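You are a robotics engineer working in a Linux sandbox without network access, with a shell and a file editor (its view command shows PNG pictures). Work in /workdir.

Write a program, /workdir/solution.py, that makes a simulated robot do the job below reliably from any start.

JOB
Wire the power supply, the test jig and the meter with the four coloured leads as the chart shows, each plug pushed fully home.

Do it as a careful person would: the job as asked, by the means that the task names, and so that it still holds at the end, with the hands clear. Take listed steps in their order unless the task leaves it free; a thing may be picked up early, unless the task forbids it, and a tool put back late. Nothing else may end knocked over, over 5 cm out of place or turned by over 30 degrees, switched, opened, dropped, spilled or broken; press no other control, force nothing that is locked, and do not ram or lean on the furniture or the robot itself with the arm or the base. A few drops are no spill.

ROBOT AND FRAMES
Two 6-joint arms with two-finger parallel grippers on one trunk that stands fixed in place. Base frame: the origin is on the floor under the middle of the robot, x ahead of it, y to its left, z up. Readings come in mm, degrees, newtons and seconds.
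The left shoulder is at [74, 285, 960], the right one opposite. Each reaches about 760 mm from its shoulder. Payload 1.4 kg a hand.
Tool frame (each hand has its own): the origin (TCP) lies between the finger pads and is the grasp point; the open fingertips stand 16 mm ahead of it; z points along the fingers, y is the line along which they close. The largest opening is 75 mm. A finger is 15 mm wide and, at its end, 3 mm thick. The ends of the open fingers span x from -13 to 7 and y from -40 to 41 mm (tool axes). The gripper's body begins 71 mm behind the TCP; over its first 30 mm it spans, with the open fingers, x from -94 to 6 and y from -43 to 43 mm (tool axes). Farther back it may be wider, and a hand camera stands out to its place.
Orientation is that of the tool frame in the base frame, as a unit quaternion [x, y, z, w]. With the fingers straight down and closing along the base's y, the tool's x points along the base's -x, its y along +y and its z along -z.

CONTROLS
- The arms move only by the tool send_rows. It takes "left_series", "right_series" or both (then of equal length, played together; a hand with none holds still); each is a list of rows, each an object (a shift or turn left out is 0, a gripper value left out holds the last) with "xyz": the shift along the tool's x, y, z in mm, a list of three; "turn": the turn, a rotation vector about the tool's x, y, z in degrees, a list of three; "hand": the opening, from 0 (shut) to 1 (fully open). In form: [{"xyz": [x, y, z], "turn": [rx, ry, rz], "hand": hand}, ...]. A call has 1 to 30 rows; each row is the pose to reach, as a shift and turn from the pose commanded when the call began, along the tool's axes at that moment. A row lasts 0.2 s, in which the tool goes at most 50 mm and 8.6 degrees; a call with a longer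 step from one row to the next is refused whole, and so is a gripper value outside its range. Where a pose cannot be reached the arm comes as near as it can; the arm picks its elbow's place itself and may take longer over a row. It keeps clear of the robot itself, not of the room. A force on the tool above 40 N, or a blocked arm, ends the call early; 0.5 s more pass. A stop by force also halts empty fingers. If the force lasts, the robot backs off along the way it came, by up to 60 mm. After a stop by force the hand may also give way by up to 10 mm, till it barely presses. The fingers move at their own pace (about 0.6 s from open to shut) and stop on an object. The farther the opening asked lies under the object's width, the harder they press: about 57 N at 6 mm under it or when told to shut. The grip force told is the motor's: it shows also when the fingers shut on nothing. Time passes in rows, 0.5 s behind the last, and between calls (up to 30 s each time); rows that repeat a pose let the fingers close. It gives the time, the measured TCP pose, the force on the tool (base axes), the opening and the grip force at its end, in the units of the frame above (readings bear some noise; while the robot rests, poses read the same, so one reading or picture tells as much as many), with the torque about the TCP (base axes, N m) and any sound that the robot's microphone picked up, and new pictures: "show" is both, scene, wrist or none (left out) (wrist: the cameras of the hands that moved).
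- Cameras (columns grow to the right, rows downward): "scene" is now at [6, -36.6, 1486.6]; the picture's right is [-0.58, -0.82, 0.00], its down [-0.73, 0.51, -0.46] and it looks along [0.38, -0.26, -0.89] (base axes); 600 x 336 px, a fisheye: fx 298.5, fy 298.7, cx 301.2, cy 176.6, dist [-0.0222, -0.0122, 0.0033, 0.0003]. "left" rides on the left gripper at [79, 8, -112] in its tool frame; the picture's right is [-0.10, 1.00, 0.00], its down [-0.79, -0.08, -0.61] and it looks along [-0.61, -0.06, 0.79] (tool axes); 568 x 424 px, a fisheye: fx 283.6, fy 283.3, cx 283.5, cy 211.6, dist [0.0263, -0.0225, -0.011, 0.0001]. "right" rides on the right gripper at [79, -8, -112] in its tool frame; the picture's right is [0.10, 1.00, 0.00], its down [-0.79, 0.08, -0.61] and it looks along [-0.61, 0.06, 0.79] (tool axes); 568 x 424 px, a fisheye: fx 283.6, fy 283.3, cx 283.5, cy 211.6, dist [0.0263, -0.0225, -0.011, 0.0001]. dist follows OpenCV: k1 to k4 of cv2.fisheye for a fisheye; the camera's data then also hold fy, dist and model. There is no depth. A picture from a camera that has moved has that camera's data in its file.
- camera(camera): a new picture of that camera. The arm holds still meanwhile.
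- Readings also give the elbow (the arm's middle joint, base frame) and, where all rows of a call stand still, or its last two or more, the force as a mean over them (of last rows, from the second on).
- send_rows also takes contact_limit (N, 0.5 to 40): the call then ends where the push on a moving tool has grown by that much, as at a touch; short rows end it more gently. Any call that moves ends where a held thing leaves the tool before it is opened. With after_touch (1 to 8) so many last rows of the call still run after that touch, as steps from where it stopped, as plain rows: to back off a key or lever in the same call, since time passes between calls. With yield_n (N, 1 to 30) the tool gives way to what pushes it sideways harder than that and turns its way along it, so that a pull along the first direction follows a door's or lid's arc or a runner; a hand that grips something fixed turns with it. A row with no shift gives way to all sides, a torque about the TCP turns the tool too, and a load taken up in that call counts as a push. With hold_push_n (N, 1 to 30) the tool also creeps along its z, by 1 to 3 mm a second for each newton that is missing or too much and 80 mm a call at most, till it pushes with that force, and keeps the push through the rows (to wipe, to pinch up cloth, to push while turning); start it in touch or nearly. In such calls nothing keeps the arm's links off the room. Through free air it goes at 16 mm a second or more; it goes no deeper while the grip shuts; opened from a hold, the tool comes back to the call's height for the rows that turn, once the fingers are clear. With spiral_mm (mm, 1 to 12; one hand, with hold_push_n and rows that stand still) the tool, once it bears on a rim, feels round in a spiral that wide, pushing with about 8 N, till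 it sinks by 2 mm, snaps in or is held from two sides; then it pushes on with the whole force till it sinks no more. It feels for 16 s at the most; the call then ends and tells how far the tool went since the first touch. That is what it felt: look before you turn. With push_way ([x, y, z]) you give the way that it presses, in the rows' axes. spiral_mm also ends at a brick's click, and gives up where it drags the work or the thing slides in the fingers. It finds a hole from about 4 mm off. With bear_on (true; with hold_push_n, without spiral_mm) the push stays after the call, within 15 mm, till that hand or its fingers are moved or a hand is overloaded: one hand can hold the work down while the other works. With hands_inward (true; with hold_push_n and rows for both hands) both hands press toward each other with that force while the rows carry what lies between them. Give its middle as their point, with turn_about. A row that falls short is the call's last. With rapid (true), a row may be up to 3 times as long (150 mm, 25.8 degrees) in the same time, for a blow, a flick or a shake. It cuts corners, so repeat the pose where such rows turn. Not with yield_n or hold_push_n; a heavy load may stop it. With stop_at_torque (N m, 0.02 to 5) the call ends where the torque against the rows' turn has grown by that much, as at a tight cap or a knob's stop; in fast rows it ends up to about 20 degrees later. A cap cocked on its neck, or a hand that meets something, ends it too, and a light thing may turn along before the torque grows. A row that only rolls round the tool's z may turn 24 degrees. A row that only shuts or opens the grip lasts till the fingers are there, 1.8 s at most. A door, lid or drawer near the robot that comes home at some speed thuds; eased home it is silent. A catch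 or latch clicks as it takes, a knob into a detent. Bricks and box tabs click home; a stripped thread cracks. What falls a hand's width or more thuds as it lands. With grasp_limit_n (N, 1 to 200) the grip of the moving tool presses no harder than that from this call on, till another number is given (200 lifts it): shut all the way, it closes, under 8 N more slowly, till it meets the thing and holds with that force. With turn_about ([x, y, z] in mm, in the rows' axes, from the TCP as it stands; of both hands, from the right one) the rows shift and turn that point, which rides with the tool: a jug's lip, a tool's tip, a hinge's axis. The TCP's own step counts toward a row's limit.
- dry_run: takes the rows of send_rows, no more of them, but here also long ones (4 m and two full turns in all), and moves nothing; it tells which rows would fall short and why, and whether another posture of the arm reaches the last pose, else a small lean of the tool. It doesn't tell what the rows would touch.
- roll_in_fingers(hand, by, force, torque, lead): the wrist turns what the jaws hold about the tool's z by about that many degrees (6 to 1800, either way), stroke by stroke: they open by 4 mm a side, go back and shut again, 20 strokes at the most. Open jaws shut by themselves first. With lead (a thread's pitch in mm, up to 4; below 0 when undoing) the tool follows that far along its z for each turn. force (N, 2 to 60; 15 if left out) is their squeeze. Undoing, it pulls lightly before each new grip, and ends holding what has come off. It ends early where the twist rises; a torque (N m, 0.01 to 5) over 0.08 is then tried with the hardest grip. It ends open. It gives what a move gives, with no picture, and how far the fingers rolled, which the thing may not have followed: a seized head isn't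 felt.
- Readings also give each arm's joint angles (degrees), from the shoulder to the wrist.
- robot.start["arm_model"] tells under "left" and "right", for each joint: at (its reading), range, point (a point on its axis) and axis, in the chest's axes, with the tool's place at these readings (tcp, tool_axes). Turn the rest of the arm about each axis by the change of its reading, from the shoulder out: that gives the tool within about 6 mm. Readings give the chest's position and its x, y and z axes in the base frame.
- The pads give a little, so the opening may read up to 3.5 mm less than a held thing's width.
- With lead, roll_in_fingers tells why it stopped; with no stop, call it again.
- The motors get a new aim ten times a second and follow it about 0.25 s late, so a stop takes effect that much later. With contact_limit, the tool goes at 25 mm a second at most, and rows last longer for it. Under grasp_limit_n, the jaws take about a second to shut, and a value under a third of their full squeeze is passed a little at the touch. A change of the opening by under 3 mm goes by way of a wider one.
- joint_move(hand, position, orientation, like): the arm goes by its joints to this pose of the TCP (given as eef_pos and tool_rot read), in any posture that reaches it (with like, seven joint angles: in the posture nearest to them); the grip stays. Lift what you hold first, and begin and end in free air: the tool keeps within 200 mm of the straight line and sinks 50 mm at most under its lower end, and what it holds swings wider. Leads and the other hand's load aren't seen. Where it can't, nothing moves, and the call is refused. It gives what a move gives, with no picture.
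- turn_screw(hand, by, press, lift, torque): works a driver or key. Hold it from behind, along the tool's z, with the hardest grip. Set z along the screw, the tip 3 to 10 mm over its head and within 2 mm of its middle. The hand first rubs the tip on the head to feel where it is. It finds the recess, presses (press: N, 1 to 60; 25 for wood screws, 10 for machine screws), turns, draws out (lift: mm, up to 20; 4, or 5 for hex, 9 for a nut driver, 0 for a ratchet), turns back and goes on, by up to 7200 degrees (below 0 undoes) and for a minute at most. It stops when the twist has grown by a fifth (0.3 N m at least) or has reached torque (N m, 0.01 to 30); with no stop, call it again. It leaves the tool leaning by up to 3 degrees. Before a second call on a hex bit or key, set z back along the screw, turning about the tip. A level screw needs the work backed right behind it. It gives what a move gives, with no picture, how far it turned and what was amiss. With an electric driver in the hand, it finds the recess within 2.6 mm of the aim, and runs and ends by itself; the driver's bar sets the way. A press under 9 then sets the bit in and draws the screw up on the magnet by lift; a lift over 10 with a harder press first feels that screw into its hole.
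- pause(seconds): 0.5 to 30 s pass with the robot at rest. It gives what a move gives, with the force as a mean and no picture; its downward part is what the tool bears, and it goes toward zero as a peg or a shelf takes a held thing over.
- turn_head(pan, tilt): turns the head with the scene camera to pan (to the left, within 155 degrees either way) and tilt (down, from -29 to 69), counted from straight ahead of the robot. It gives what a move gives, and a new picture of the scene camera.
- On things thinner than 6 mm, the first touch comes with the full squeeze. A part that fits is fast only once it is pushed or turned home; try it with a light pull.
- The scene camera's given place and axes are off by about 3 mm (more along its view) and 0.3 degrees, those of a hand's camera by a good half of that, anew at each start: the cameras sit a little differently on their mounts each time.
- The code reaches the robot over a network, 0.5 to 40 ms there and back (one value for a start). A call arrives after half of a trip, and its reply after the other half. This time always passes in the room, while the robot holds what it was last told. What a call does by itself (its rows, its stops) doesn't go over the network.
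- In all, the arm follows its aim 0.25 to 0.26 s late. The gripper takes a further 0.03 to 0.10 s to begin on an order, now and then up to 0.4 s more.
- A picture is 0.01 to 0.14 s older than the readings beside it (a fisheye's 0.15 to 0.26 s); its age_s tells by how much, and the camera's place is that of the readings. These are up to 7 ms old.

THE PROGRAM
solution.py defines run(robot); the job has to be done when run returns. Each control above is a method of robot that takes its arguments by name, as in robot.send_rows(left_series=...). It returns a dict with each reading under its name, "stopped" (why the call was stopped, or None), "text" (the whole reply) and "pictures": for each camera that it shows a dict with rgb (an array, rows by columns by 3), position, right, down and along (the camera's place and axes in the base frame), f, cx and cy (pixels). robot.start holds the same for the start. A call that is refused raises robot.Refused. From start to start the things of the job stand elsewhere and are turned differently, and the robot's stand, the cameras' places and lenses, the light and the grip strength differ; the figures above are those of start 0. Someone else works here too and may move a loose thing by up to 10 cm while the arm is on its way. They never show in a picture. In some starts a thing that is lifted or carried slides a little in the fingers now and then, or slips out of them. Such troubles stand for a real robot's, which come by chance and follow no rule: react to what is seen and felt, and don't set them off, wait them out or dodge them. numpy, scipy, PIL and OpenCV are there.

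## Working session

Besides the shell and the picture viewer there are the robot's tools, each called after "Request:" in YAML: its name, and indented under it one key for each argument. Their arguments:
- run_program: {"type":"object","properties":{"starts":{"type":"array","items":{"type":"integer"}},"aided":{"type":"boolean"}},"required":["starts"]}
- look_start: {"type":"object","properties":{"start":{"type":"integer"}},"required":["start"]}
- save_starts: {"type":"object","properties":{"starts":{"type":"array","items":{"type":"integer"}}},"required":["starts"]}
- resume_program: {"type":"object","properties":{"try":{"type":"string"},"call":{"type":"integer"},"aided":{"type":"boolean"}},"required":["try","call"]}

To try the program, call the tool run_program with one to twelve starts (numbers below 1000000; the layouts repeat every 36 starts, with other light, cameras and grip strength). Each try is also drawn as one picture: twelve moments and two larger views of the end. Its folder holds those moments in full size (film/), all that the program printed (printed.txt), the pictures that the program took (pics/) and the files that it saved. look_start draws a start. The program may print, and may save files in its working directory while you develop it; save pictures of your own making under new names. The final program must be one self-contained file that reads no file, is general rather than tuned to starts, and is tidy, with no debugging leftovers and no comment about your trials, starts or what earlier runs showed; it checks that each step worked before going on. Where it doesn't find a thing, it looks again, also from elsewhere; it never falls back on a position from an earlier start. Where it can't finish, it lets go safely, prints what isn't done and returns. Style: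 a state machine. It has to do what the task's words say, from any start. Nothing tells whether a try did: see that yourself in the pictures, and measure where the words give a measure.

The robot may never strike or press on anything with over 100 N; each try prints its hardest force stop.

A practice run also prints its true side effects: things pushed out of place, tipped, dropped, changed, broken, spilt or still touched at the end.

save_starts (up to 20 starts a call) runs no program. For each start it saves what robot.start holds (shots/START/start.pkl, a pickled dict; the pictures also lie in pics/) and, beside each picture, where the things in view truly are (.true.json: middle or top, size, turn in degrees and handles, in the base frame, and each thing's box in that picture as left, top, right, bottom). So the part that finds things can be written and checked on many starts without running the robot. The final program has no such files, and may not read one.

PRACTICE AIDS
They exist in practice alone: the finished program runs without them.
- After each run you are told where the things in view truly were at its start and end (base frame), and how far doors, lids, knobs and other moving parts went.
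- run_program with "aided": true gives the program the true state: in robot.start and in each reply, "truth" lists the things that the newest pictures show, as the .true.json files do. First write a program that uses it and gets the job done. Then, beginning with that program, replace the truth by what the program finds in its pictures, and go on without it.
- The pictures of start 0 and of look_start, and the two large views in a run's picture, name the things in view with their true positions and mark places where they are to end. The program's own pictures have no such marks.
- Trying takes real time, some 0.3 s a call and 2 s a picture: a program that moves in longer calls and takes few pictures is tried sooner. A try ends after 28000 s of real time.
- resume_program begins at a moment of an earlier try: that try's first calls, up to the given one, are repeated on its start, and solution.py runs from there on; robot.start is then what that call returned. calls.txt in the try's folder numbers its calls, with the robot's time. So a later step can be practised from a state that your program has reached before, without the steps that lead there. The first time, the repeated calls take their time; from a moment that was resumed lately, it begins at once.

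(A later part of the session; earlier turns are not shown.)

View /workdir/v/a.png

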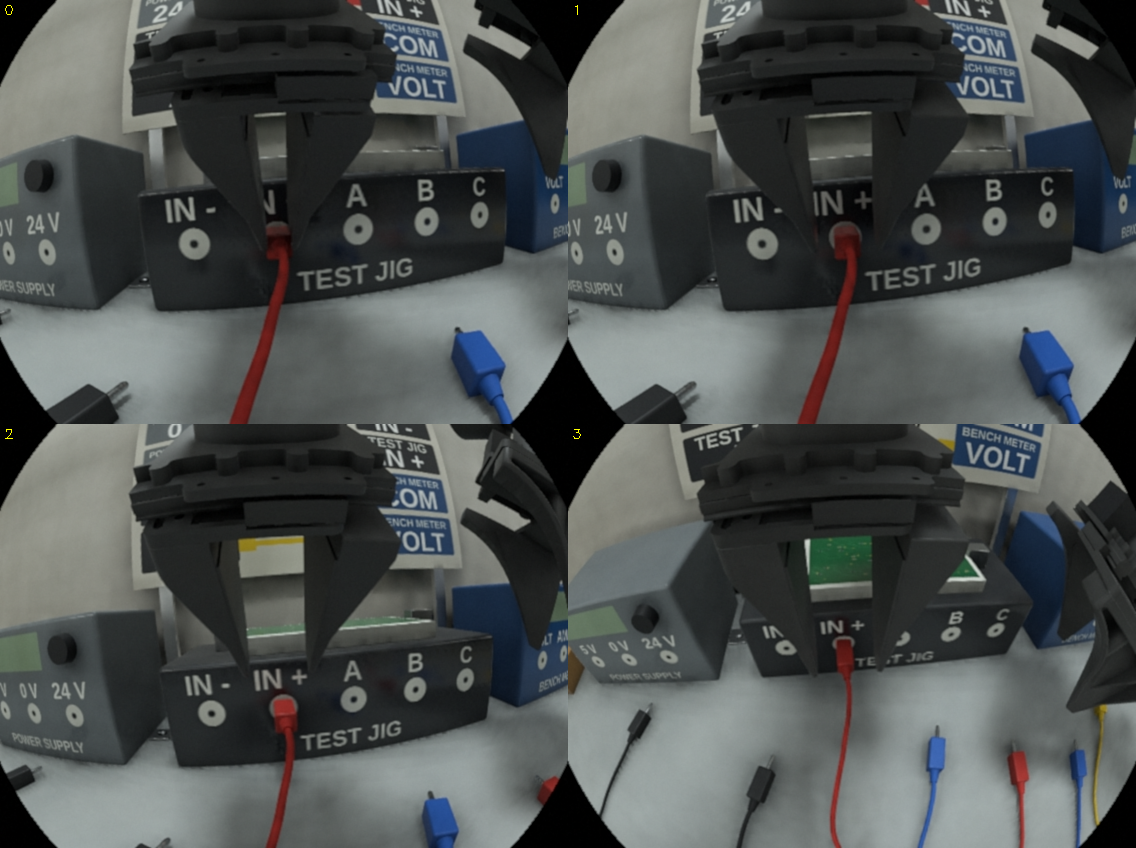

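```bash
cd /workdir && ls . src dev && wc -l src/* && cat src/10_geometry.py
```

```text
.:
__pycache__
dev
pics
runs
shots
solution.py
src
start0
v

dev:
a10.py
a11.py
a12.py
a14.py
a15.py
a16.py
a17.py
a7.py
a8.py
a9.py
an1.py
an2.py
an3.py
an4.py
an5.py
an6.py
ba.py
base.py
cam.py
e1.py
e10.py
e11.py
e2.py
e3.py
e4.py
e5.py
e6.py
e7.py
e8.py
e9.py
hook.py
kin.py
lib.py
loc0.py
mk.sh
mont.py
pick.py
plot.py
reach.py
side.py
stops.py
t_find.py

src:
10_geometry.py
20_fronts.py
30_plugs.py
35_held.py
40_arm.py
  176 src/10_geometry.py
  141 src/20_fronts.py
  128 src/30_plugs.py
   59 src/35_held.py
  301 src/40_arm.py
  805 total
import itertools
import math

import cv2
import numpy as np
from scipy.ndimage import gaussian_filter1d, map_coordinates
from scipy.optimize import nnls
from scipy.spatial.transform import Rotation

EX, EY, EZ = np.eye(3)


# --------------------------------------------------------------------------- geometry

def rot(vector):
    """Rotation matrix of a rotation vector in radians."""
    x, y, z = vector
    angle = math.sqrt(x * x + y * y + z * z)
    k = np.array([[0.0, -z, y], [z, 0.0, -x], [-y, x, 0.0]])
    if angle < 1e-8:
        return np.eye(3) + k
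    return np.eye(3) + math.sin(angle) / angle * k + (1 - math.cos(angle)) / angle ** 2 * k @ k


def rotvec(matrix):
    return Rotation.from_matrix(matrix).as_rotvec()


def unit(vectors):
    return vectors / np.maximum(np.linalg.norm(vectors, axis=-1, keepdims=True), 1e-12)


def orthonormal(matrix):
    u, _, vt = np.linalg.svd(matrix)
    return u @ vt


class Pose:
    """A rigid placement: position p in mm and axes R as columns."""

    def __init__(self, p=(0.0, 0.0, 0.0), R=None):
        self.p = np.array(p, float)
        self.R = np.eye(3) if R is None else np.array(R, float)

    def __matmul__(self, other):
        return Pose(self.p + self.R @ other.p, self.R @ other.R)

    def __call__(self, points):
        return np.asarray(points, float) @ self.R.T + self.p

    def inv(self):
        return Pose(-self.R.T @ self.p, self.R.T)

    def moved(self, step):
        """Shifted by step[:3] and turned about its own origin by step[3:], both in the outer axes."""
        return Pose(self.p + step[:3], rot(step[3:]) @ self.R)

    def shifted(self, shift):
        return Pose(self.p + shift, self.R)

    def step_to(self, other):
        return np.r_[other.p - self.p, rotvec(other.R @ self.R.T)]


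def spread(mm, degrees):
    """Standard deviations of a pose step."""
    return np.r_[np.broadcast_to(mm, 3), np.radians(np.broadcast_to(degrees, 3))]


def fit_pose(pose, residuals, prior, sigma, scale=0.5, rounds=5):
    """Robust least squares for a pose that is known to lie within sigma of the prior.

    Gives the pose, its residuals and the information matrix of the residuals alone.
    """
    probe = spread(0.02, 0.005)
    for _ in range(rounds):
        error = residuals(pose)
        jacobian = np.stack([(residuals(pose.moved(d)) - error) / d.sum() for d in np.diag(probe)], axis=1)
        weighted = jacobian.T / (scale ** 2 + error ** 2)
        information = weighted @ jacobian
        pull = weighted @ error + prior.step_to(pose) / sigma ** 2
        pose = pose.moved(-np.linalg.solve(information + np.diag(sigma ** -2.0), pull))
    return pose, residuals(pose), information


class View:
    """A fisheye picture and the pose of the camera that took it."""

    FIELD = math.radians(62)

    def __init__(self, picture, pose=None):
        self.rgb = np.asarray(picture["rgb"], np.float32)
        self.grey = self.rgb.mean(axis=2)
        self.focal = np.array([picture["f"], picture.get("fy", picture["f"])])
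        self.centre = np.array([picture["cx"], picture["cy"]])
        self.dist = np.asarray(picture.get("dist", np.zeros(4)), float)
        axes = orthonormal(np.array([picture["right"], picture["down"], picture["along"]], float).T)
        self.told = Pose(picture["position"], axes)
        self.pose = pose or self.told
        self.located = False
        self.maps = None
        self.blind = np.zeros(self.grey.shape, np.uint8)

    def _stretch(self, angle):
        k, a = self.dist, angle * angle
        return 1 + a * (k[0] + a * (k[1] + a * (k[2] + a * k[3])))

    def project(self, points, pose=None):
        pose = pose or self.pose
        local = (np.asarray(points, float) - pose.p) @ pose.R
        radius = np.maximum(np.hypot(local[..., 0], local[..., 1]), 1e-9)
        angle = np.arctan2(radius, local[..., 2])
        stretch = self._stretch(np.minimum(angle, 1.3))
        return self.centre + self.focal * local[..., :2] * (angle * stretch / radius)[..., None]

    def rays(self, pixels, pose=None):
        flat = (np.asarray(pixels, float) - self.centre) / self.focal
        radius = np.maximum(np.linalg.norm(flat, axis=-1), 1e-9)
        angle = radius
        for _ in range(6):
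            angle = radius / self._stretch(angle)
        local = np.concatenate([flat * (np.sin(angle) / radius)[..., None], np.cos(angle)[..., None]], axis=-1)
        return local @ (pose or self.pose).R.T

    def on_level(self, pixels, height):
        """Where the rays through these pixels meet a level plane."""
        rays = self.rays(pixels)
        return self.pose.p + rays * ((height - self.pose.p[2]) / np.minimum(rays[..., 2], -1e-3))[..., None]

    def covers(self, pixels, margin=4):
        size = np.array(self.grey.shape[::-1])
        inside = ((pixels >= margin) & (pixels < size - margin - 1)).all(axis=-1)
        return inside & (np.linalg.norm((pixels - self.centre) / self.focal, axis=-1) < self.FIELD)

    def block(self, corners):
        """Marks what lies behind the convex body with these corners as hidden."""
        cv2.fillConvexPoly(self.blind, cv2.convexHull(np.rint(self.project(corners)).astype(np.int32)), 1)

    def shows(self, pixels):
        return self.covers(pixels) & (sample(self.blind, pixels) == 0)

    def flatten(self, image, origin, across, down, size):
        """The image as it would look on a plane, with the plane's points and which of them are in view."""
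        columns, rows = np.meshgrid(np.arange(size[0]), np.arange(size[1]))
        points = np.asarray(origin, float) + columns[..., None] * across + rows[..., None] * down
        pixels = self.project(points).astype(np.float32)
        flat = cv2.remap(image, pixels[..., 0], pixels[..., 1], cv2.INTER_LINEAR, borderMode=cv2.BORDER_REPLICATE)
        return flat, points, self.shows(pixels)


def sample(image, pixels):
    return map_coordinates(image, [pixels[..., 1], pixels[..., 0]], order=1, mode="nearest")


def find_edges(image, pixels, normals, reach):
    """The steepest rise of the image along each normal within reach pixels: its place and its slope."""
    offsets = np.arange(-reach - 2, reach + 2.01, 0.5)
    line = pixels[:, None] + offsets[None, :, None] * normals[:, None]
    sideways = normals[:, None, ::-1] * [1, -1]
    profile = sum(sample(image, line + k * sideways) for k in (-1, 0, 1)) / 3
    slope = 2 * gaussian_filter1d(profile, 1.6, axis=1, order=1)
    best = slope[:, 4:-4].argmax(axis=1) + 4
    before, peak, after = (slope[np.arange(len(best)), best + k] for k in (-1, 0, 1))
    fraction = np.clip(0.5 * (before - after) / np.minimum(before - 2 * peak + after, -1e-9), -1, 1)
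    found = pixels + (offsets[best] + 0.5 * fraction)[:, None] * normals
    return found, np.where((peak >= before) & (peak >= after), peak, 0.0)


def edge_normals(view, points, tangents, toward, pose=None):
    """Pixels of edge points and the unit normals of the edges in the picture, on the side of toward."""
    pixels = view.project(points, pose)
    normals = unit(view.project(points + 0.3 * tangents, pose) - pixels)[:, ::-1] * [1, -1]
    side = ((view.project(points + 0.3 * toward, pose) - pixels) * normals).sum(axis=1)
    return pixels, normals * np.where(side < 0, -1, 1)[:, None]
```

```bash
cd /workdir && cat src/20_fronts.py src/30_plugs.py
```

```text
# --------------------------------------------------------------------------- the instruments
# Bench frame: the origin lies on the bench under the jig's middle socket, x points into the
# instruments' fronts, y to the left and z up. All that follows is reckoned in this frame.

SOCKET_HEIGHT = 43.0
RING_RADIUS = 9.57
SOCKET_Y = {"5 V": 330.0, "0 V": 275.0, "24 V": 220.0,
            "IN -": 100.0, "IN +": 50.0, "A": 0.0, "B": -50.0, "C": -100.0,
            "VOLT": -220.0, "AMP": -275.0, "COM": -330.0}
SOCKETS = np.array([[0.0, y, SOCKET_HEIGHT] for y in SOCKET_Y.values()])
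FRONTS = ((180.0, 370.0, 125.0), (-133.0, 133.0, 76.0), (-370.0, -180.0, 125.0))    # y from, y to, height
DISPLAYS = ((248.3, 358.8), (-301.7, -191.2))
DISPLAY_Z = (81.9, 114.2)
RING, FOOT, DISPLAY = range(3)


def front_edges():
    """Points on the edges that show on the fronts, the way to their brighter side, and their kind."""
    edges = []
    for centre in SOCKETS:
        for angle in np.arange(16) * np.pi / 8:
            outward = math.cos(angle) * EY + math.sin(angle) * EZ
            edges.append((centre + RING_RADIUS * outward, -outward, RING))
    for low, high, _ in FRONTS:
        edges += [(y * EY, -EZ, FOOT) for y in np.arange(low + 12, high - 10, 10)]
    for low, high in DISPLAYS:
        for z, inward in zip(DISPLAY_Z, (EZ, -EZ)):
            edges += [(y * EY + z * EZ, inward, DISPLAY) for y in np.linspace(low + 6, high - 6, 12)]
        for y, inward in ((low, EY), (high, -EY)):
            edges += [(y * EY + z * EZ, inward, DISPLAY) for z in np.linspace(DISPLAY_Z[0] + 5, DISPLAY_Z[1] - 5, 5)]
    return tuple(np.array(column) for column in zip(*edges))


EDGE_POINTS, EDGE_TOWARD, EDGE_KIND = front_edges()


class Fix:
    """A camera pose found from the fronts, with the count of the edge points that bear it out."""

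    def __init__(self, pose, information, ring_points, other_points):
        self.pose, self.information = pose, information
        self.ring_points, self.other_points = ring_points, other_points
        self.support = ring_points + other_points

    @property
    def sound(self):
        return self.ring_points >= 26 and self.other_points >= 12


def track_fronts(view, pose, prior, sigma, reaches=(5, 3, 2)):
    """Draws a rough camera pose onto the edges of the fronts."""
    green = view.rgb[..., 1]
    for reach in reaches:
        pixels, normals = edge_normals(view, EDGE_POINTS, np.cross(EDGE_TOWARD, EX), EDGE_TOWARD, pose)
        found, slope = find_edges(green, pixels, normals, reach)
        good = view.covers(pixels) & (slope > 3.0)
        if good.sum() < 20:
            return Fix(pose, np.zeros((6, 6)), 0, 0)
        points, found, normals = EDGE_POINTS[good], found[good], normals[good]
        pose, error, information = fit_pose(
            pose, lambda trial: ((view.project(points, trial) - found) * normals).sum(axis=1),
            prior, sigma, scale=0.25 * reach)
    close = EDGE_KIND[good][np.abs(error) < 0.6]
    return Fix(pose, information, int((close == RING).sum()), int((close != RING).sum()))


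def find_rings(view):
    """Pixels of the white socket rings in a hand's picture whose pose is roughly known."""
    flat, points, seen = view.flatten(view.grey, (0, 430, SOCKET_HEIGHT + 70), -EY, -EZ, (860, 140))
    flat = np.log(flat + 15)
    radius = np.hypot(*np.mgrid[-15:16, -15:16])
    masks = ((radius > 3.5) & (radius < 8), radius < 2, (radius > 11.5) & (radius < 14))
    kernels = [(mask / mask.sum()).astype(np.float32) for mask in masks]
    ring, hole, around = (cv2.filter2D(flat, -1, kernel) for kernel in kernels)
    unevenness = np.sqrt(np.maximum(cv2.filter2D(flat * flat, -1, kernels[0]) - ring * ring, 0))
    score = np.minimum(2 * (ring - hole), ring - around) - unevenness
    peaks = (score == cv2.dilate(score, np.ones((25, 25)))) & (score > 0.08) & seen
    order = np.argsort(-score[peaks])[:14]
    return view.project(points[peaks][order])


def locate_hand_camera(view, sigma):
    """Finds the pose of a hand's camera, known to within sigma of view.pose, from the fronts."""
    prior = view.pose
    rings = find_rings(view)
    rays, bearings = view.rays(rings), unit(SOCKETS - prior.p)
    gate = 3 * (sigma[3:].max() + sigma[:3].max() / np.linalg.norm(SOCKETS - prior.p, axis=1))
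    pairs = np.argwhere(np.arccos(np.clip(rays @ bearings.T, -1, 1)) < gate)
    guesses = {}
    for (ring_a, socket_a), (ring_b, socket_b) in itertools.combinations(pairs, 2):
        if ring_a == ring_b or socket_a == socket_b:
            continue
        if any({(ring_a, socket_a), (ring_b, socket_b)} <= matches for matches in guesses):
            continue
        pose, matches = prior, np.array([(ring_a, socket_a), (ring_b, socket_b)])
        for tolerance in (14, 5):
            pose, _, _ = fit_pose(pose, lambda trial: (view.project(SOCKETS[matches[:, 1]], trial)
                                                       - rings[matches[:, 0]]).ravel(), prior, sigma, 2.0, 3)
            gaps = np.linalg.norm(rings[:, None] - view.project(SOCKETS, pose), axis=2)
            matches = np.argwhere(gaps < tolerance)
            if len(matches) < 2:
                break
        surprise = ((prior.step_to(pose) / sigma) ** 2).sum()
        if len(matches) >= 2 and surprise < 60:
            guesses[frozenset(map(tuple, matches))] = (len(matches) - surprise / 12, pose)
    starts = [pose for _, pose in sorted(guesses.values(), key=lambda guess: -guess[0])[:3]] + [prior]
    fixes = [track_fronts(view, pose, prior, sigma) for pose in starts]
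    best = max(fixes, key=lambda fix: fix.support - ((prior.step_to(fix.pose) / sigma) ** 2).sum())
    return best if best.sound else None


def locate_bench(view):
    """The bench frame in the base frame, from a head picture that shows the instruments."""
    pitch = 2.0
    log = np.log(view.rgb + 10)
    brightness = log.mean(axis=2)
    blobs = np.clip(cv2.GaussianBlur(brightness, (0, 0), 1.3) - cv2.GaussianBlur(brightness, (0, 0), 3.0), -0.1, 0.1)
    greenness = cv2.GaussianBlur(log[..., 1] - log[..., 2], (0, 0), 1.0)
    greenness = np.clip(greenness - np.median(greenness), 0, 0.15)
    displays = np.array([[0, y, np.mean(DISPLAY_Z)] for ends in DISPLAYS for y in np.linspace(*ends, 8)[1:-1]])
    layers = ((blobs, SOCKETS), (0.5 * greenness, displays))
    size, border = (760, 520), (255, 180)
    best = (-np.inf, None)
    for top in np.arange(680.0, 801.0, 10.0):
        flats = [view.flatten(image, (1060, 760, top + points[0, 2]), -pitch * EY, -pitch * EX, size)[0]
                 for image, points in layers]
        for yaw in np.radians(np.arange(-15, 15.1, 1.0)):
            total = 0
            for flat, (_, points) in zip(flats, layers):
                for dx, dy, _ in np.rint(points @ rot(yaw * EZ).T / pitch).astype(int):
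                    total = total + flat[border[1] - dx:size[1] - border[1] - dx,
                                         border[0] - dy:size[0] - border[0] - dy]
            row, column = np.unravel_index(total.argmax(), total.shape)
            if total[row, column] > best[0]:
                origin = (1060 - pitch * (row + border[1]), 760 - pitch * (column + border[0]), top)
                best = (total[row, column], Pose(origin, rot(yaw * EZ)))
    rough = best[1].inv() @ view.pose
    fix = track_fronts(view, rough, rough, spread(15.0, (0.3, 0.05, 1.0)), reaches=(2, 2, 1.5))
    return view.pose @ fix.pose.inv() if fix.ring_points >= 70 and fix.other_points >= 60 else None


# --------------------------------------------------------------------------- the plugs
# Plug frame: the origin is the middle of the body's front face, x runs along the pin.

BODY_LENGTH, HALF_WIDTH, BEVEL, PIN_LENGTH, SLEEVE_LENGTH = 26.0, 6.15, 0.8, 16.0, 10.0
BODY_CENTRE = np.array([-BODY_LENGTH / 2, 0.0, 0.0])
BODY_HALF = np.array([BODY_LENGTH / 2, HALF_WIDTH, HALF_WIDTH])
PIN_TIP = PIN_LENGTH * EX


def body_edges():
    """Points along the twelve edges of a plug's body, their tangents and the normals of the faces beside them."""
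    edges, core = [], BODY_HALF - BEVEL
    for along in range(3):
        a, b = [axis for axis in range(3) if axis != along]
        for sign_a, sign_b in itertools.product((-1, 1), repeat=2):
            first, second, tangent = sign_a * np.eye(3)[a], sign_b * np.eye(3)[b], np.eye(3)[along]
            for share in np.linspace(-0.85, 0.85, 12 if along == 0 else 6):
                edges.append((BODY_CENTRE + core * (first + second + share * tangent), tangent, first, second))
    return tuple(np.array(column) for column in zip(*edges))


BODY_EDGES = body_edges()


def outline(eye):
    """The body's outline from an eye in the plug frame: points, tangents and outward normals."""
    points, tangents, first, second = BODY_EDGES
    sight = eye - points
    rim = (sight * first).sum(axis=1) * (sight * second).sum(axis=1) < 0
    outward = unit(np.cross(tangents[rim], sight[rim]))
    outward *= np.sign((outward * (first + second)[rim]).sum(axis=1))[:, None]
    points = points[rim] + BEVEL * outward
    sleeve = np.linspace(-BODY_LENGTH - SLEEVE_LENGTH - 10, -BODY_LENGTH, 8)[:, None] * EX
    misses = np.linalg.norm(np.cross(unit(eye - points)[:, None], sleeve - points[:, None]), axis=2)
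    clear = (misses > np.linspace(2.5, 4.2, 8)).all(axis=1)
    return points[clear], tangents[rim][clear], outward[clear]


def colour_maps(view):
    """For each lead's colour, a map that is near 0 on the bare bench and near 1 on that colour."""
    if view.maps is None:
        spots = np.array([[x, y, 0.0] for x in np.arange(-260, -10, 12) for y in np.arange(-420, 421, 12)])
        pixels = view.project(spots)
        values = view.rgb[tuple(np.rint(pixels[view.covers(pixels)]).astype(int).T[::-1])].reshape(-1, 3)
        if len(values) < 20:
            values = view.rgb[::8, ::8].reshape(-1, 3)
        light = values[values.sum(axis=1) >= np.median(values.sum(axis=1))]
        red, green, blue = np.moveaxis(np.log(view.rgb / np.median(light, axis=0) + 0.08), -1, 0)
        view.maps = {"red": (red - green) / 1.1,
                     "blue": (blue - red) / 1.1,
                     "yellow": (green - blue) / 1.3,
                     "black": -np.maximum(np.maximum(red, green), blue) / 1.2}
    return view.maps


def fit_plug(views, colour, pose, sigma, reaches=(4, 2.5, 1.5)):
    """Draws a rough plug pose onto the body's outline. Gives the pose and the share of the outline found."""
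    prior = pose
    for reach in reaches:
        matches, sought = [], 0
        for view in views:
            points, tangents, outward = outline(pose.inv()(view.pose.p))
            pixels, normals = edge_normals(view, pose(points), tangents @ pose.R.T, -outward @ pose.R.T)
            found, slope = find_edges(colour_maps(view)[colour], pixels, normals, reach)
            visible = view.shows(pixels)
            good = visible & (slope > 0.04)
            matches.append((view, points[good], found[good], normals[good]))
            sought += visible.sum()
        if sum(len(match[1]) for match in matches) < 8:
            return pose, 0.0
        pose, error, _ = fit_pose(
            pose, lambda trial: np.concatenate([((view.project(trial(points)) - found) * normals).sum(axis=1)
                                                for view, points, found, normals in matches]),
            prior, sigma, scale=0.3 * reach)
    return pose, (np.abs(error) < 0.8).sum() / sought


def lying(x, y, heading):
    return Pose((x, y, HALF_WIDTH), rot(heading * EZ))


def heading_of(pose):
    return math.atan2(pose.R[1, 0], pose.R[0, 0])


def match_plug(view, colour, centre):
    """The lying plug that best explains a patch of colour near this point, and how well it does."""
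    image = colour_maps(view)[colour]
    grain = np.linalg.norm(centre - view.pose.p) / view.focal[0]    # mm to a pixel
    margin = max(2.0, 1.2 * grain)
    offsets = np.arange(-8, 8.1, 1.6) / grain
    shifts = np.stack(np.meshgrid(offsets, offsets), axis=-1).reshape(-1, 1, 2)
    sleeve = (-BODY_LENGTH - np.array([3.0, 6.0, 9.0, 12.0]))[:, None] * EX
    ahead = np.array([5.0, 9.0, 17.0, 21.0])[:, None] * EX
    best = (-np.inf, None)
    for heading in np.radians(np.arange(0, 360, 6)):
        pose = lying(*(centre - rot(heading * EZ) @ BODY_CENTRE)[:2], heading)
        points, _, outward = outline(pose.inv()(view.pose.p))
        inner, outer, behind, before = (
            sample(image, view.project(pose(spots)) + shifts)
            for spots in (points - margin * outward, points + margin * outward, sleeve, ahead))
        contrast = np.sort(np.clip(inner - outer, -0.2, 0.7), axis=1)
        score = (contrast.mean(axis=1) + contrast[:, :len(points) // 3].mean(axis=1)) / 2
        score += 0.2 * np.clip(behind.mean(axis=1) - before.mean(axis=1), -0.5, 0.5)
        if score.max() > best[0]:
            middle = view.on_level(view.project(centre) + shifts[score.argmax(), 0], HALF_WIDTH)
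            best = (score.max(), pose.shifted(middle - centre))
    return best


def find_plugs(view, colour):
    """The plugs of one colour that lie on the bench in a picture, the clearest first."""
    pitch = 1.5
    flat, points, seen = view.flatten(colour_maps(view)[colour], (10, 750, HALF_WIDTH), -pitch * EY, -pitch * EX,
                                      (1000, 270))
    radius = pitch * np.hypot(*np.mgrid[-18:19, -18:19])
    core, around = (cv2.filter2D(flat, -1, (mask / mask.sum()).astype(np.float32))
                    for mask in (radius < 6.1, (radius > 20) & (radius < 27)))
    blob = core - around
    peaks = (blob == cv2.dilate(blob, np.ones((13, 13)))) & (blob > 0.25) & seen
    centres = points[peaks][np.argsort(-blob[peaks])]
    found = []
    for score, pose in sorted((match_plug(view, colour, centre) for centre in centres[:10]), key=lambda m: -m[0]):
        if all(np.linalg.norm(pose(BODY_CENTRE) - other(BODY_CENTRE)) > 12 for _, other in found):
            found.append((score, pose))
    return found
```

```bash
cd /workdir && cat src/35_held.py src/40_arm.py
```

```text
def held_edges():
    """The outline of a held plug in its own hand's camera (top, bottom, sides): points, tangents, inward ways."""
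    shares = np.linspace(-0.7, 0.7, 8)[:, None] * HALF_WIDTH
    corners = np.array([-0.8, -0.7, -0.6, -0.5, 0.5, 0.6, 0.7, 0.8])[:, None] * HALF_WIDTH
    rear, top, side = -BODY_LENGTH * EX, HALF_WIDTH * EZ, HALF_WIDTH * EY
    edges = ((top + shares * EY, EY, -EZ), (rear - top + corners * EY, EY, EZ),
             (rear + side + shares * EZ, EZ, -EY), (rear - side + shares * EZ, EZ, EY))
    return tuple(np.array(column) for column in zip(*edges))


HELD_POINTS, HELD_TANGENTS, HELD_INWARD = held_edges()
HELD_PIVOT = np.array([5.0 - BODY_LENGTH, 0.0, 0.0])


def edge_profiles(view, layers, pose, points, tangents, inward, offsets):
    """The mean inward slopes of some images across straight edges, at offsets in pixels, and the edges' normals."""
    count = points.shape[1]
    pixels, normals = edge_normals(view, pose(points.reshape(-1, 3)), np.repeat(tangents, count, axis=0) @ pose.R.T,
                                   np.repeat(inward, count, axis=0) @ pose.R.T)
    pixels, normals = pixels.reshape(-1, count, 2), normals.reshape(-1, count, 2)
    lines = pixels[:, :, None] + offsets[:, None] * normals[:, :, None]
    profiles = np.array([sample(layer, lines).mean(axis=1) for layer in layers])
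    pitch = offsets[1] - offsets[0]
    return gaussian_filter1d(profiles, 0.7 / pitch, axis=2, order=1) / pitch, unit(normals.mean(axis=1))


def fit_held(view, colour, guess, sigma):
    """The pose of the plug between the fingers, near a guess, and how clearly each of its edges shows."""
    maps = colour_maps(view)
    layers = [maps[colour] + 0.3 * maps["black"]] + list(np.moveaxis(view.rgb, -1, 0))
    offsets, steps = np.arange(-22, 22.1, 0.25), np.linspace(-3, 3, 37)
    trials = np.stack(np.meshgrid(steps, steps, steps), axis=-1).reshape(-1, 3)
    middles = HELD_POINTS.mean(axis=1)
    pose = guess
    for doubt in (sigma, np.minimum(sigma, (0.3, 0.4, 1.5))):
        slopes, normals = edge_profiles(view, layers, pose, HELD_POINTS, HELD_TANGENTS, HELD_INWARD, offsets)
        clarity, steepness = slopes[0], np.linalg.norm(slopes[1:], axis=0)
        effects = np.stack([((view.project(slid(pose, change)(middles)) - view.project(pose(middles)))
                             * normals).sum(axis=1) for change in np.eye(3)], axis=1)
        places = (trials * doubt) @ effects.T
        merit = sum(np.sqrt(np.clip(np.interp(places[:, k], offsets, clarity[k], 0, 0), 0, 0.3))
                    for k in range(len(middles)))
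        best = (merit - 0.015 * (trials ** 2).sum(axis=1)).argmax()
        near = np.abs(offsets - places[best][:, None]) < 1.3
        found = offsets[np.where(near, steepness, 0).argmax(axis=1)]
        clear = np.where(near, clarity, 0).max(axis=1)
        weights = np.minimum(clear / 0.12, 1.0) / 0.3
        change = np.linalg.lstsq(np.vstack([effects * weights[:, None], np.diag(1 / doubt)]),
                                 np.r_[found * weights, 0, 0, 0], rcond=None)[0]
        pose = slid(pose, change)
    return pose, clear, found - effects @ change


def slid(pose, change):
    """A plug's pose after it has slid sideways and upward by so many mm and nosed down by so many degrees."""
    turn = rot(math.radians(change[2]) * EY)
    return pose @ Pose(HELD_PIVOT - turn @ HELD_PIVOT + (0.0, change[0], change[1]), turn)


# --------------------------------------------------------------------------- the arms

JOINTS = [0, 1, 3, 4, 5, 6]    # the readings list a third joint that never turns
FULL_OPENING = 75.0
STIFFNESS = np.array([80e3, 80e3, 80e3, 10e3, 10e3, 10e3])    # N mm to a radian
FINGER = np.array([(9, 0, 19), (9, 7, 19), (-4, 0, 19), (-11, 0, 8), (-58, 0, -38), (9, 26, -45), (9, 26, -70)], float)
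ROW_MM, ROW_ANGLE, MAX_ROWS = 45.0, math.radians(8.0), 30


def tool_axes(heading, lean):
    """Tool axes with the fingers leaning forward from straight down toward a heading, both in radians."""
    return rot(heading * EZ) @ rot(-lean * EY) @ np.diag([-1.0, 1.0, -1.0])


class Chain:
    """The kinematics of one arm as its motors read it, in the base frame."""

    def __init__(self, start, side):
        model = start["arm_model"][side]
        chest = Pose(start["chest position"], orthonormal(np.array(start["chest axes"], float).T))
        self.home = np.radians(model["at"])[JOINTS]
        self.limits = np.radians(model["range"])[JOINTS]
        self.points = chest(model["point"])[JOINTS]
        self.axes = unit(np.array(model["axis"], float)[JOINTS] @ chest.R.T)
        self.tool = chest @ Pose(model["tcp"], orthonormal(np.array(model["tool_axes"], float).T))

    def forward(self, joints):
        """The tool's pose and its Jacobian."""
        link, axes, points = Pose(), [], []
        for axis, point, angle in zip(self.axes, self.points, joints - self.home):
            axes.append(link.R @ axis)
            points.append(link(point))
            turn = rot(axis * angle)
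            link = link @ Pose(point - turn @ point, turn)
        tool = link @ self.tool
        return tool, np.vstack([np.cross(axes, tool.p - np.array(points)).T, np.array(axes).T])

    def inverse(self, goal, joints):
        weight = np.repeat([1.0, 200.0], 3)
        for _ in range(30):
            tool, jacobian = self.forward(joints)
            jacobian = jacobian * weight[:, None]
            step = np.linalg.solve(jacobian.T @ jacobian + 4 * np.eye(6), jacobian.T @ (weight * tool.step_to(goal)))
            largest = np.abs(step).max()
            joints = joints + step * min(1.0, 0.3 / max(largest, 1e-9))
            if largest < 1e-5:
                break
        return joints


class Friction:
    """Follows, joint by joint, how far the command must lead the joint for it to move either way."""

    RIPPLE = np.radians([0.1, 0.25, 0.25, 0.45, 0.15, 0.15])

    def __init__(self):
        self.bias = np.zeros(6)
        self.band = np.radians([0.33, 1.5, 0.85, 1.0, 0.7, 0.87])
        self.covariance = np.array([np.diag([ripple, 0.25 * band]) ** 2
                                    for ripple, band in zip(self.RIPPLE, self.band)])

    def lead(self, way):
        return self.bias + way * self.band

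    def learn(self, way, travel, lag):
        """Takes in a free move that ended with each joint going this way and lagging so far."""
        for j in np.flatnonzero(way):
            self.covariance[j, 0, 0] += self.RIPPLE[j] ** 2 * min(abs(travel[j]) / 0.03 + 0.05, 1.0)
            row = np.array([1.0, way[j]])
            surprise = lag[j] - self.bias[j] - way[j] * self.band[j]
            if abs(travel[j]) < math.radians(0.05):
                surprise = way[j] * (max(way[j] * surprise, 0.0) + math.radians(0.08))
            gain = self.covariance[j] @ row / (row @ self.covariance[j] @ row + math.radians(0.06) ** 2)
            self.bias[j] += gain[0] * surprise
            self.band[j] = max(self.band[j] + gain[1] * surprise, math.radians(0.1))
            self.covariance[j] -= np.outer(gain, row @ self.covariance[j])


class Arm:
    """One arm, steered in the bench frame by a model that every hand picture of the fronts corrects.

    The model's errors are: joint zeros, joint play, the arm's mount and the tool's mount.
    """

    DOUBT = np.r_[np.radians([2.0] * 6), np.radians([0.15] + [0.06] * 5), spread(8.0, 0.5), spread(4.0, 1.5)]
    SCATTER = spread(0.5, (0.1, 0.15, 0.1))

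    def __init__(self, link, side):
        self.link, self.side = link, side
        self.sign = 1.0 if side == "left" else -1.0
        self.chain = Chain(link.reply, side)
        self.friction = Friction()
        self.bench = Pose()
        self.errors = np.zeros(24)
        self.covariance = np.diag(self.DOUBT ** 2)
        self.slack = np.zeros(6)
        self.joints = self._read_joints()
        self.command, self.adrift = self.reading, False
        self.mount = self.reading.inv() @ View(link.reply["pictures"][side]).told

    # ---- readings

    def told(self, name):
        return self.link.reply[f"{self.side}_{name}"]

    @property
    def reading(self):
        return Pose(self.told("eef_pos"), Rotation.from_quat(self.told("tool_rot")).as_matrix())

    @property
    def lag(self):
        return self.chain.inverse(self.command, self.joints) - self.joints

    def _read_joints(self):
        return self.chain.inverse(self.reading, np.radians(self.told("joint angles"))[JOINTS])

    def refresh(self):
        joints = self._read_joints()
        play = np.maximum(self.errors[6:12], math.radians(0.05))
        self.slack = np.clip(self.slack + (joints - self.joints) / play, -1, 1)
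        self.joints = joints

    # ---- the corrected model

    def true_pose(self, joints, slack=0.0, errors=None):
        errors = self.errors if errors is None else errors
        tool, _ = self.chain.forward(joints + errors[:6] - slack * errors[6:12])
        return Pose().moved(errors[12:18]) @ self.bench.inv() @ tool @ Pose().moved(errors[18:])

    @property
    def pose(self):
        return self.true_pose(self.joints, self.slack)

    def joints_for(self, pose, near=None):
        errors = self.errors
        tool = self.bench @ Pose().moved(errors[12:18]).inv() @ pose @ Pose().moved(errors[18:]).inv()
        return self.chain.inverse(tool, (self.joints if near is None else near) + errors[:6]) - errors[:6]

    def look(self):
        """A hand picture with the camera's pose as found from the fronts, or else as the model has it."""
        view = View(self.link.call("camera", camera=self.side)["pictures"][self.side])
        view.pose = self.pose @ self.mount
        probe = 1e-3 * self.DOUBT
        jacobian = np.stack([view.pose.step_to(self.true_pose(self.joints, self.slack, self.errors + d) @ self.mount)
                             for d in np.diag(probe)], axis=1) / probe
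        doubt = jacobian @ self.covariance @ jacobian.T + np.diag(self.SCATTER ** 2)
        sigma = np.sqrt(np.diag(doubt))
        fix = None
        if sigma[:3].max() < 2.0:
            fix = track_fronts(view, view.pose, view.pose, 2 * sigma)
        if fix is None or fix.ring_points < 40 or not fix.sound:
            fix = locate_hand_camera(view, sigma + spread(2.0, 0.5))
        view.located = fix is not None
        if view.located:
            noise = np.linalg.inv(fix.information + np.diag(spread(30.0, 10.0) ** -2.0))
            surprise = view.pose.step_to(fix.pose)
            weighted = np.linalg.solve(doubt + noise, surprise)
            gain = self.covariance @ jacobian.T
            self.errors = self.errors + gain @ weighted
            self.covariance = (self.covariance - gain @ np.linalg.solve(doubt + noise, gain.T)
                               + np.diag((0.01 * self.DOUBT) ** 2))
            view.pose = view.pose.moved(doubt @ weighted)
        view.tool = view.pose @ self.mount.inv()
        for side in (-1, 1):
            view.block(view.tool((FINGER + self.told("opening") / 2 * EY) * [1, side, 1]))
        return view

    # ---- moving

    def send(self, commands, opening=None, **options):
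        """Plays commanded poses, given in the base frame. Tells whether they ran to their end."""
        steps = []
        for goal in commands:
            last = steps[-1] if steps else self.command
            step = last.step_to(goal)
            count = math.ceil(max(np.linalg.norm(step[:3]) / ROW_MM, np.linalg.norm(step[3:]) / ROW_ANGLE, 1e-6))
            steps += [last.moved(step * k / count) for k in range(1, count + 1)]
        for first in range(0, len(steps), MAX_ROWS):
            rows = []
            for goal in steps[first:first + MAX_ROWS]:
                local = self.command.inv() @ goal
                rows.append({"xyz": local.p.tolist(), "turn": np.degrees(rotvec(local.R)).tolist()})
                if opening is not None:
                    rows[-1]["hand"] = float(np.clip(opening / FULL_OPENING, 0, 1))
            reply = self.link.call("send_rows", **{f"{self.side}_series": rows}, **options)
            self.command = goal
            if reply["stopped"]:
                for arm in self.link.arms:
                    arm.command = arm.reading
                return False
            if "out of reach" in reply["text"]:
                self.command, self.adrift = self.reading, True
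                return False
        return True

    def follow(self, path, opening=None, rest=2, free=True, loads=None, **options):
        """Takes the joints along a path. The command leads each joint by its friction and by its share of a load."""
        steps = np.diff([self.joints] + list(path), axis=0)
        ways = np.zeros_like(steps)
        ahead = np.cumsum(steps[::-1], axis=0)[::-1]
        for k in range(len(steps)):
            window = ahead[k] - (ahead[k + 4] if k + 4 < len(steps) else 0)
            ways[k] = np.where(np.abs(window) > math.radians(0.03), np.sign(window), ways[k - 1])
        leads = [self.friction.lead(way) for way in ways]
        if loads is not None:
            leads = [lead + load for lead, load in zip(leads, loads)]
        aims = [joints + lead for joints, lead in zip(path, leads)]
        change = leads[0] - self.lag
        if np.abs(change).max() > math.radians(0.3):
            slack = np.clip(change, -0.3 * self.friction.band, 0.3 * self.friction.band)
            aims = [self.joints + leads[0] - slack, (self.joints + aims[0] + leads[0] - slack) / 2] + aims
        done = self.send([self.chain.forward(aim)[0] for aim in aims + aims[-1:] * rest], opening, **options)
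        if done and free and rest:
            travel = np.where(ways == ways[-1], steps, 0).sum(axis=0) + self.joints - path[-1]
            self.friction.learn(ways[-1], travel, self.lag)
        return done

    def route(self, poses, speed):
        """Joint angles, row by row, along straight lines through these poses, easing off at the end."""
        poses = [self.pose] + list(poses)
        steps = [a.step_to(b) for a, b in zip(poses, poses[1:])]
        lengths = [max(np.linalg.norm(step[:3]), 280 * np.linalg.norm(step[3:]), 1e-6) for step in steps]
        marks = np.r_[0, np.cumsum(lengths)]
        places, stride = [marks[-1]], min(0.2 * speed, marks[-1] / 8, 4.0)
        while places[0] > 1.3 * stride:
            places.insert(0, places[0] - stride)
            stride = min(0.2 * speed, 2 * stride)
        path = []
        for place in places:
            k = min(np.searchsorted(marks, place), len(steps)) - 1
            pose = poses[k].moved(steps[k] * (place - marks[k]) / lengths[k])
            path.append(self.joints_for(pose, path[-1] if path else None))
        return path

    def go(self, *poses, speed=150.0, **options):
        """Moves the tool along straight lines through poses in the bench frame, at speed mm a second."""
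        path = self.route(poses, speed)
        slack, last = self.slack, self.joints - self.slack * self.errors[6:12]
        for k, joints in enumerate(path):
            slack = np.where(np.abs(joints - last) > math.radians(0.004), np.sign(joints - last), slack)
            path[k], last = joints + slack * self.errors[6:12], joints
        return self.follow(path, **options)

    def jacobian(self, point):
        """How a point of the tool and the tool's axes move in the bench frame with each joint."""
        tool, jacobian = self.chain.forward(self.joints + self.errors[:6])
        jacobian[:3] += np.cross(jacobian[3:].T, tool.R @ point).T
        return np.vstack([self.bench.R.T @ jacobian[:3], self.bench.R.T @ jacobian[3:]])

    def ways_toward(self, point, direction):
        """The way for each joint to turn so that the point advances and can still be steered to all sides."""
        jacobian = self.jacobian(point)
        ways = np.sign(np.linalg.solve(jacobian, np.r_[direction, 0, 0, 0]) + 1e-12)
        ways[4] = -ways[0] * np.sign(jacobian[1, 0] * jacobian[1, 4])
        return ways

    def take_up(self, ways):
        """Loads each joint toward its way until it has just begun to turn."""
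        nudge = np.radians([0.35, 0.15, 0.2, 0.15, 0.2, 0.1])
        self.follow([self.joints + ways * nudge * share for share in (0.25, 0.5, 0.75, 1.0)])

    def creep(self, point, step, ways):
        """Moves a point of the tool by a small step without turning any joint back, which keeps friction steady."""
        weight = np.array([0.35, 1.0, 1.0, 15.0, 25.0, 25.0])
        matrix = np.vstack([weight[:, None] * self.jacobian(point) * ways, 10 * np.eye(6)])
        turn = ways * nnls(matrix, np.r_[weight * step, np.zeros(6)])[0]
        aim, count = self.joints + self.lag, 2 + int(np.abs(turn).max() / math.radians(0.25))
        shares = np.minimum(np.arange(1, count + 3) / count, 1.0)
        return self.send([self.chain.forward(aim + share * turn)[0] for share in shares])

    def load(self, force, point):
        """How far the command must lead the joints for a point of the tool to push with this force."""
        return self.jacobian(point)[:3].T @ force / STIFFNESS

    def settle(self, goal, tolerance=1.0, tries=6):
        """Corrects the tool's pose until the readings put it within tolerance mm of the goal."""
        for _ in range(tries):
            if np.linalg.norm(self.pose.p - goal.p) < tolerance:
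                break
            self.go(goal, speed=20.0)

    def grip(self, opening, rows=4, **options):
        self.send([self.command] * rows, opening, **options)


class Link:
    """The way to the robot; it keeps the newest readings."""

    def __init__(self, robot):
        self.robot, self.reply = robot, robot.start
        self.arms = [Arm(self, side) for side in ("left", "right")]

    def call(self, name, **arguments):
        reply = getattr(self.robot, name)(**arguments)
        if "left_eef_pos" in reply:
            self.reply = reply
            for arm in self.arms:
                arm.refresh()
        return reply
```

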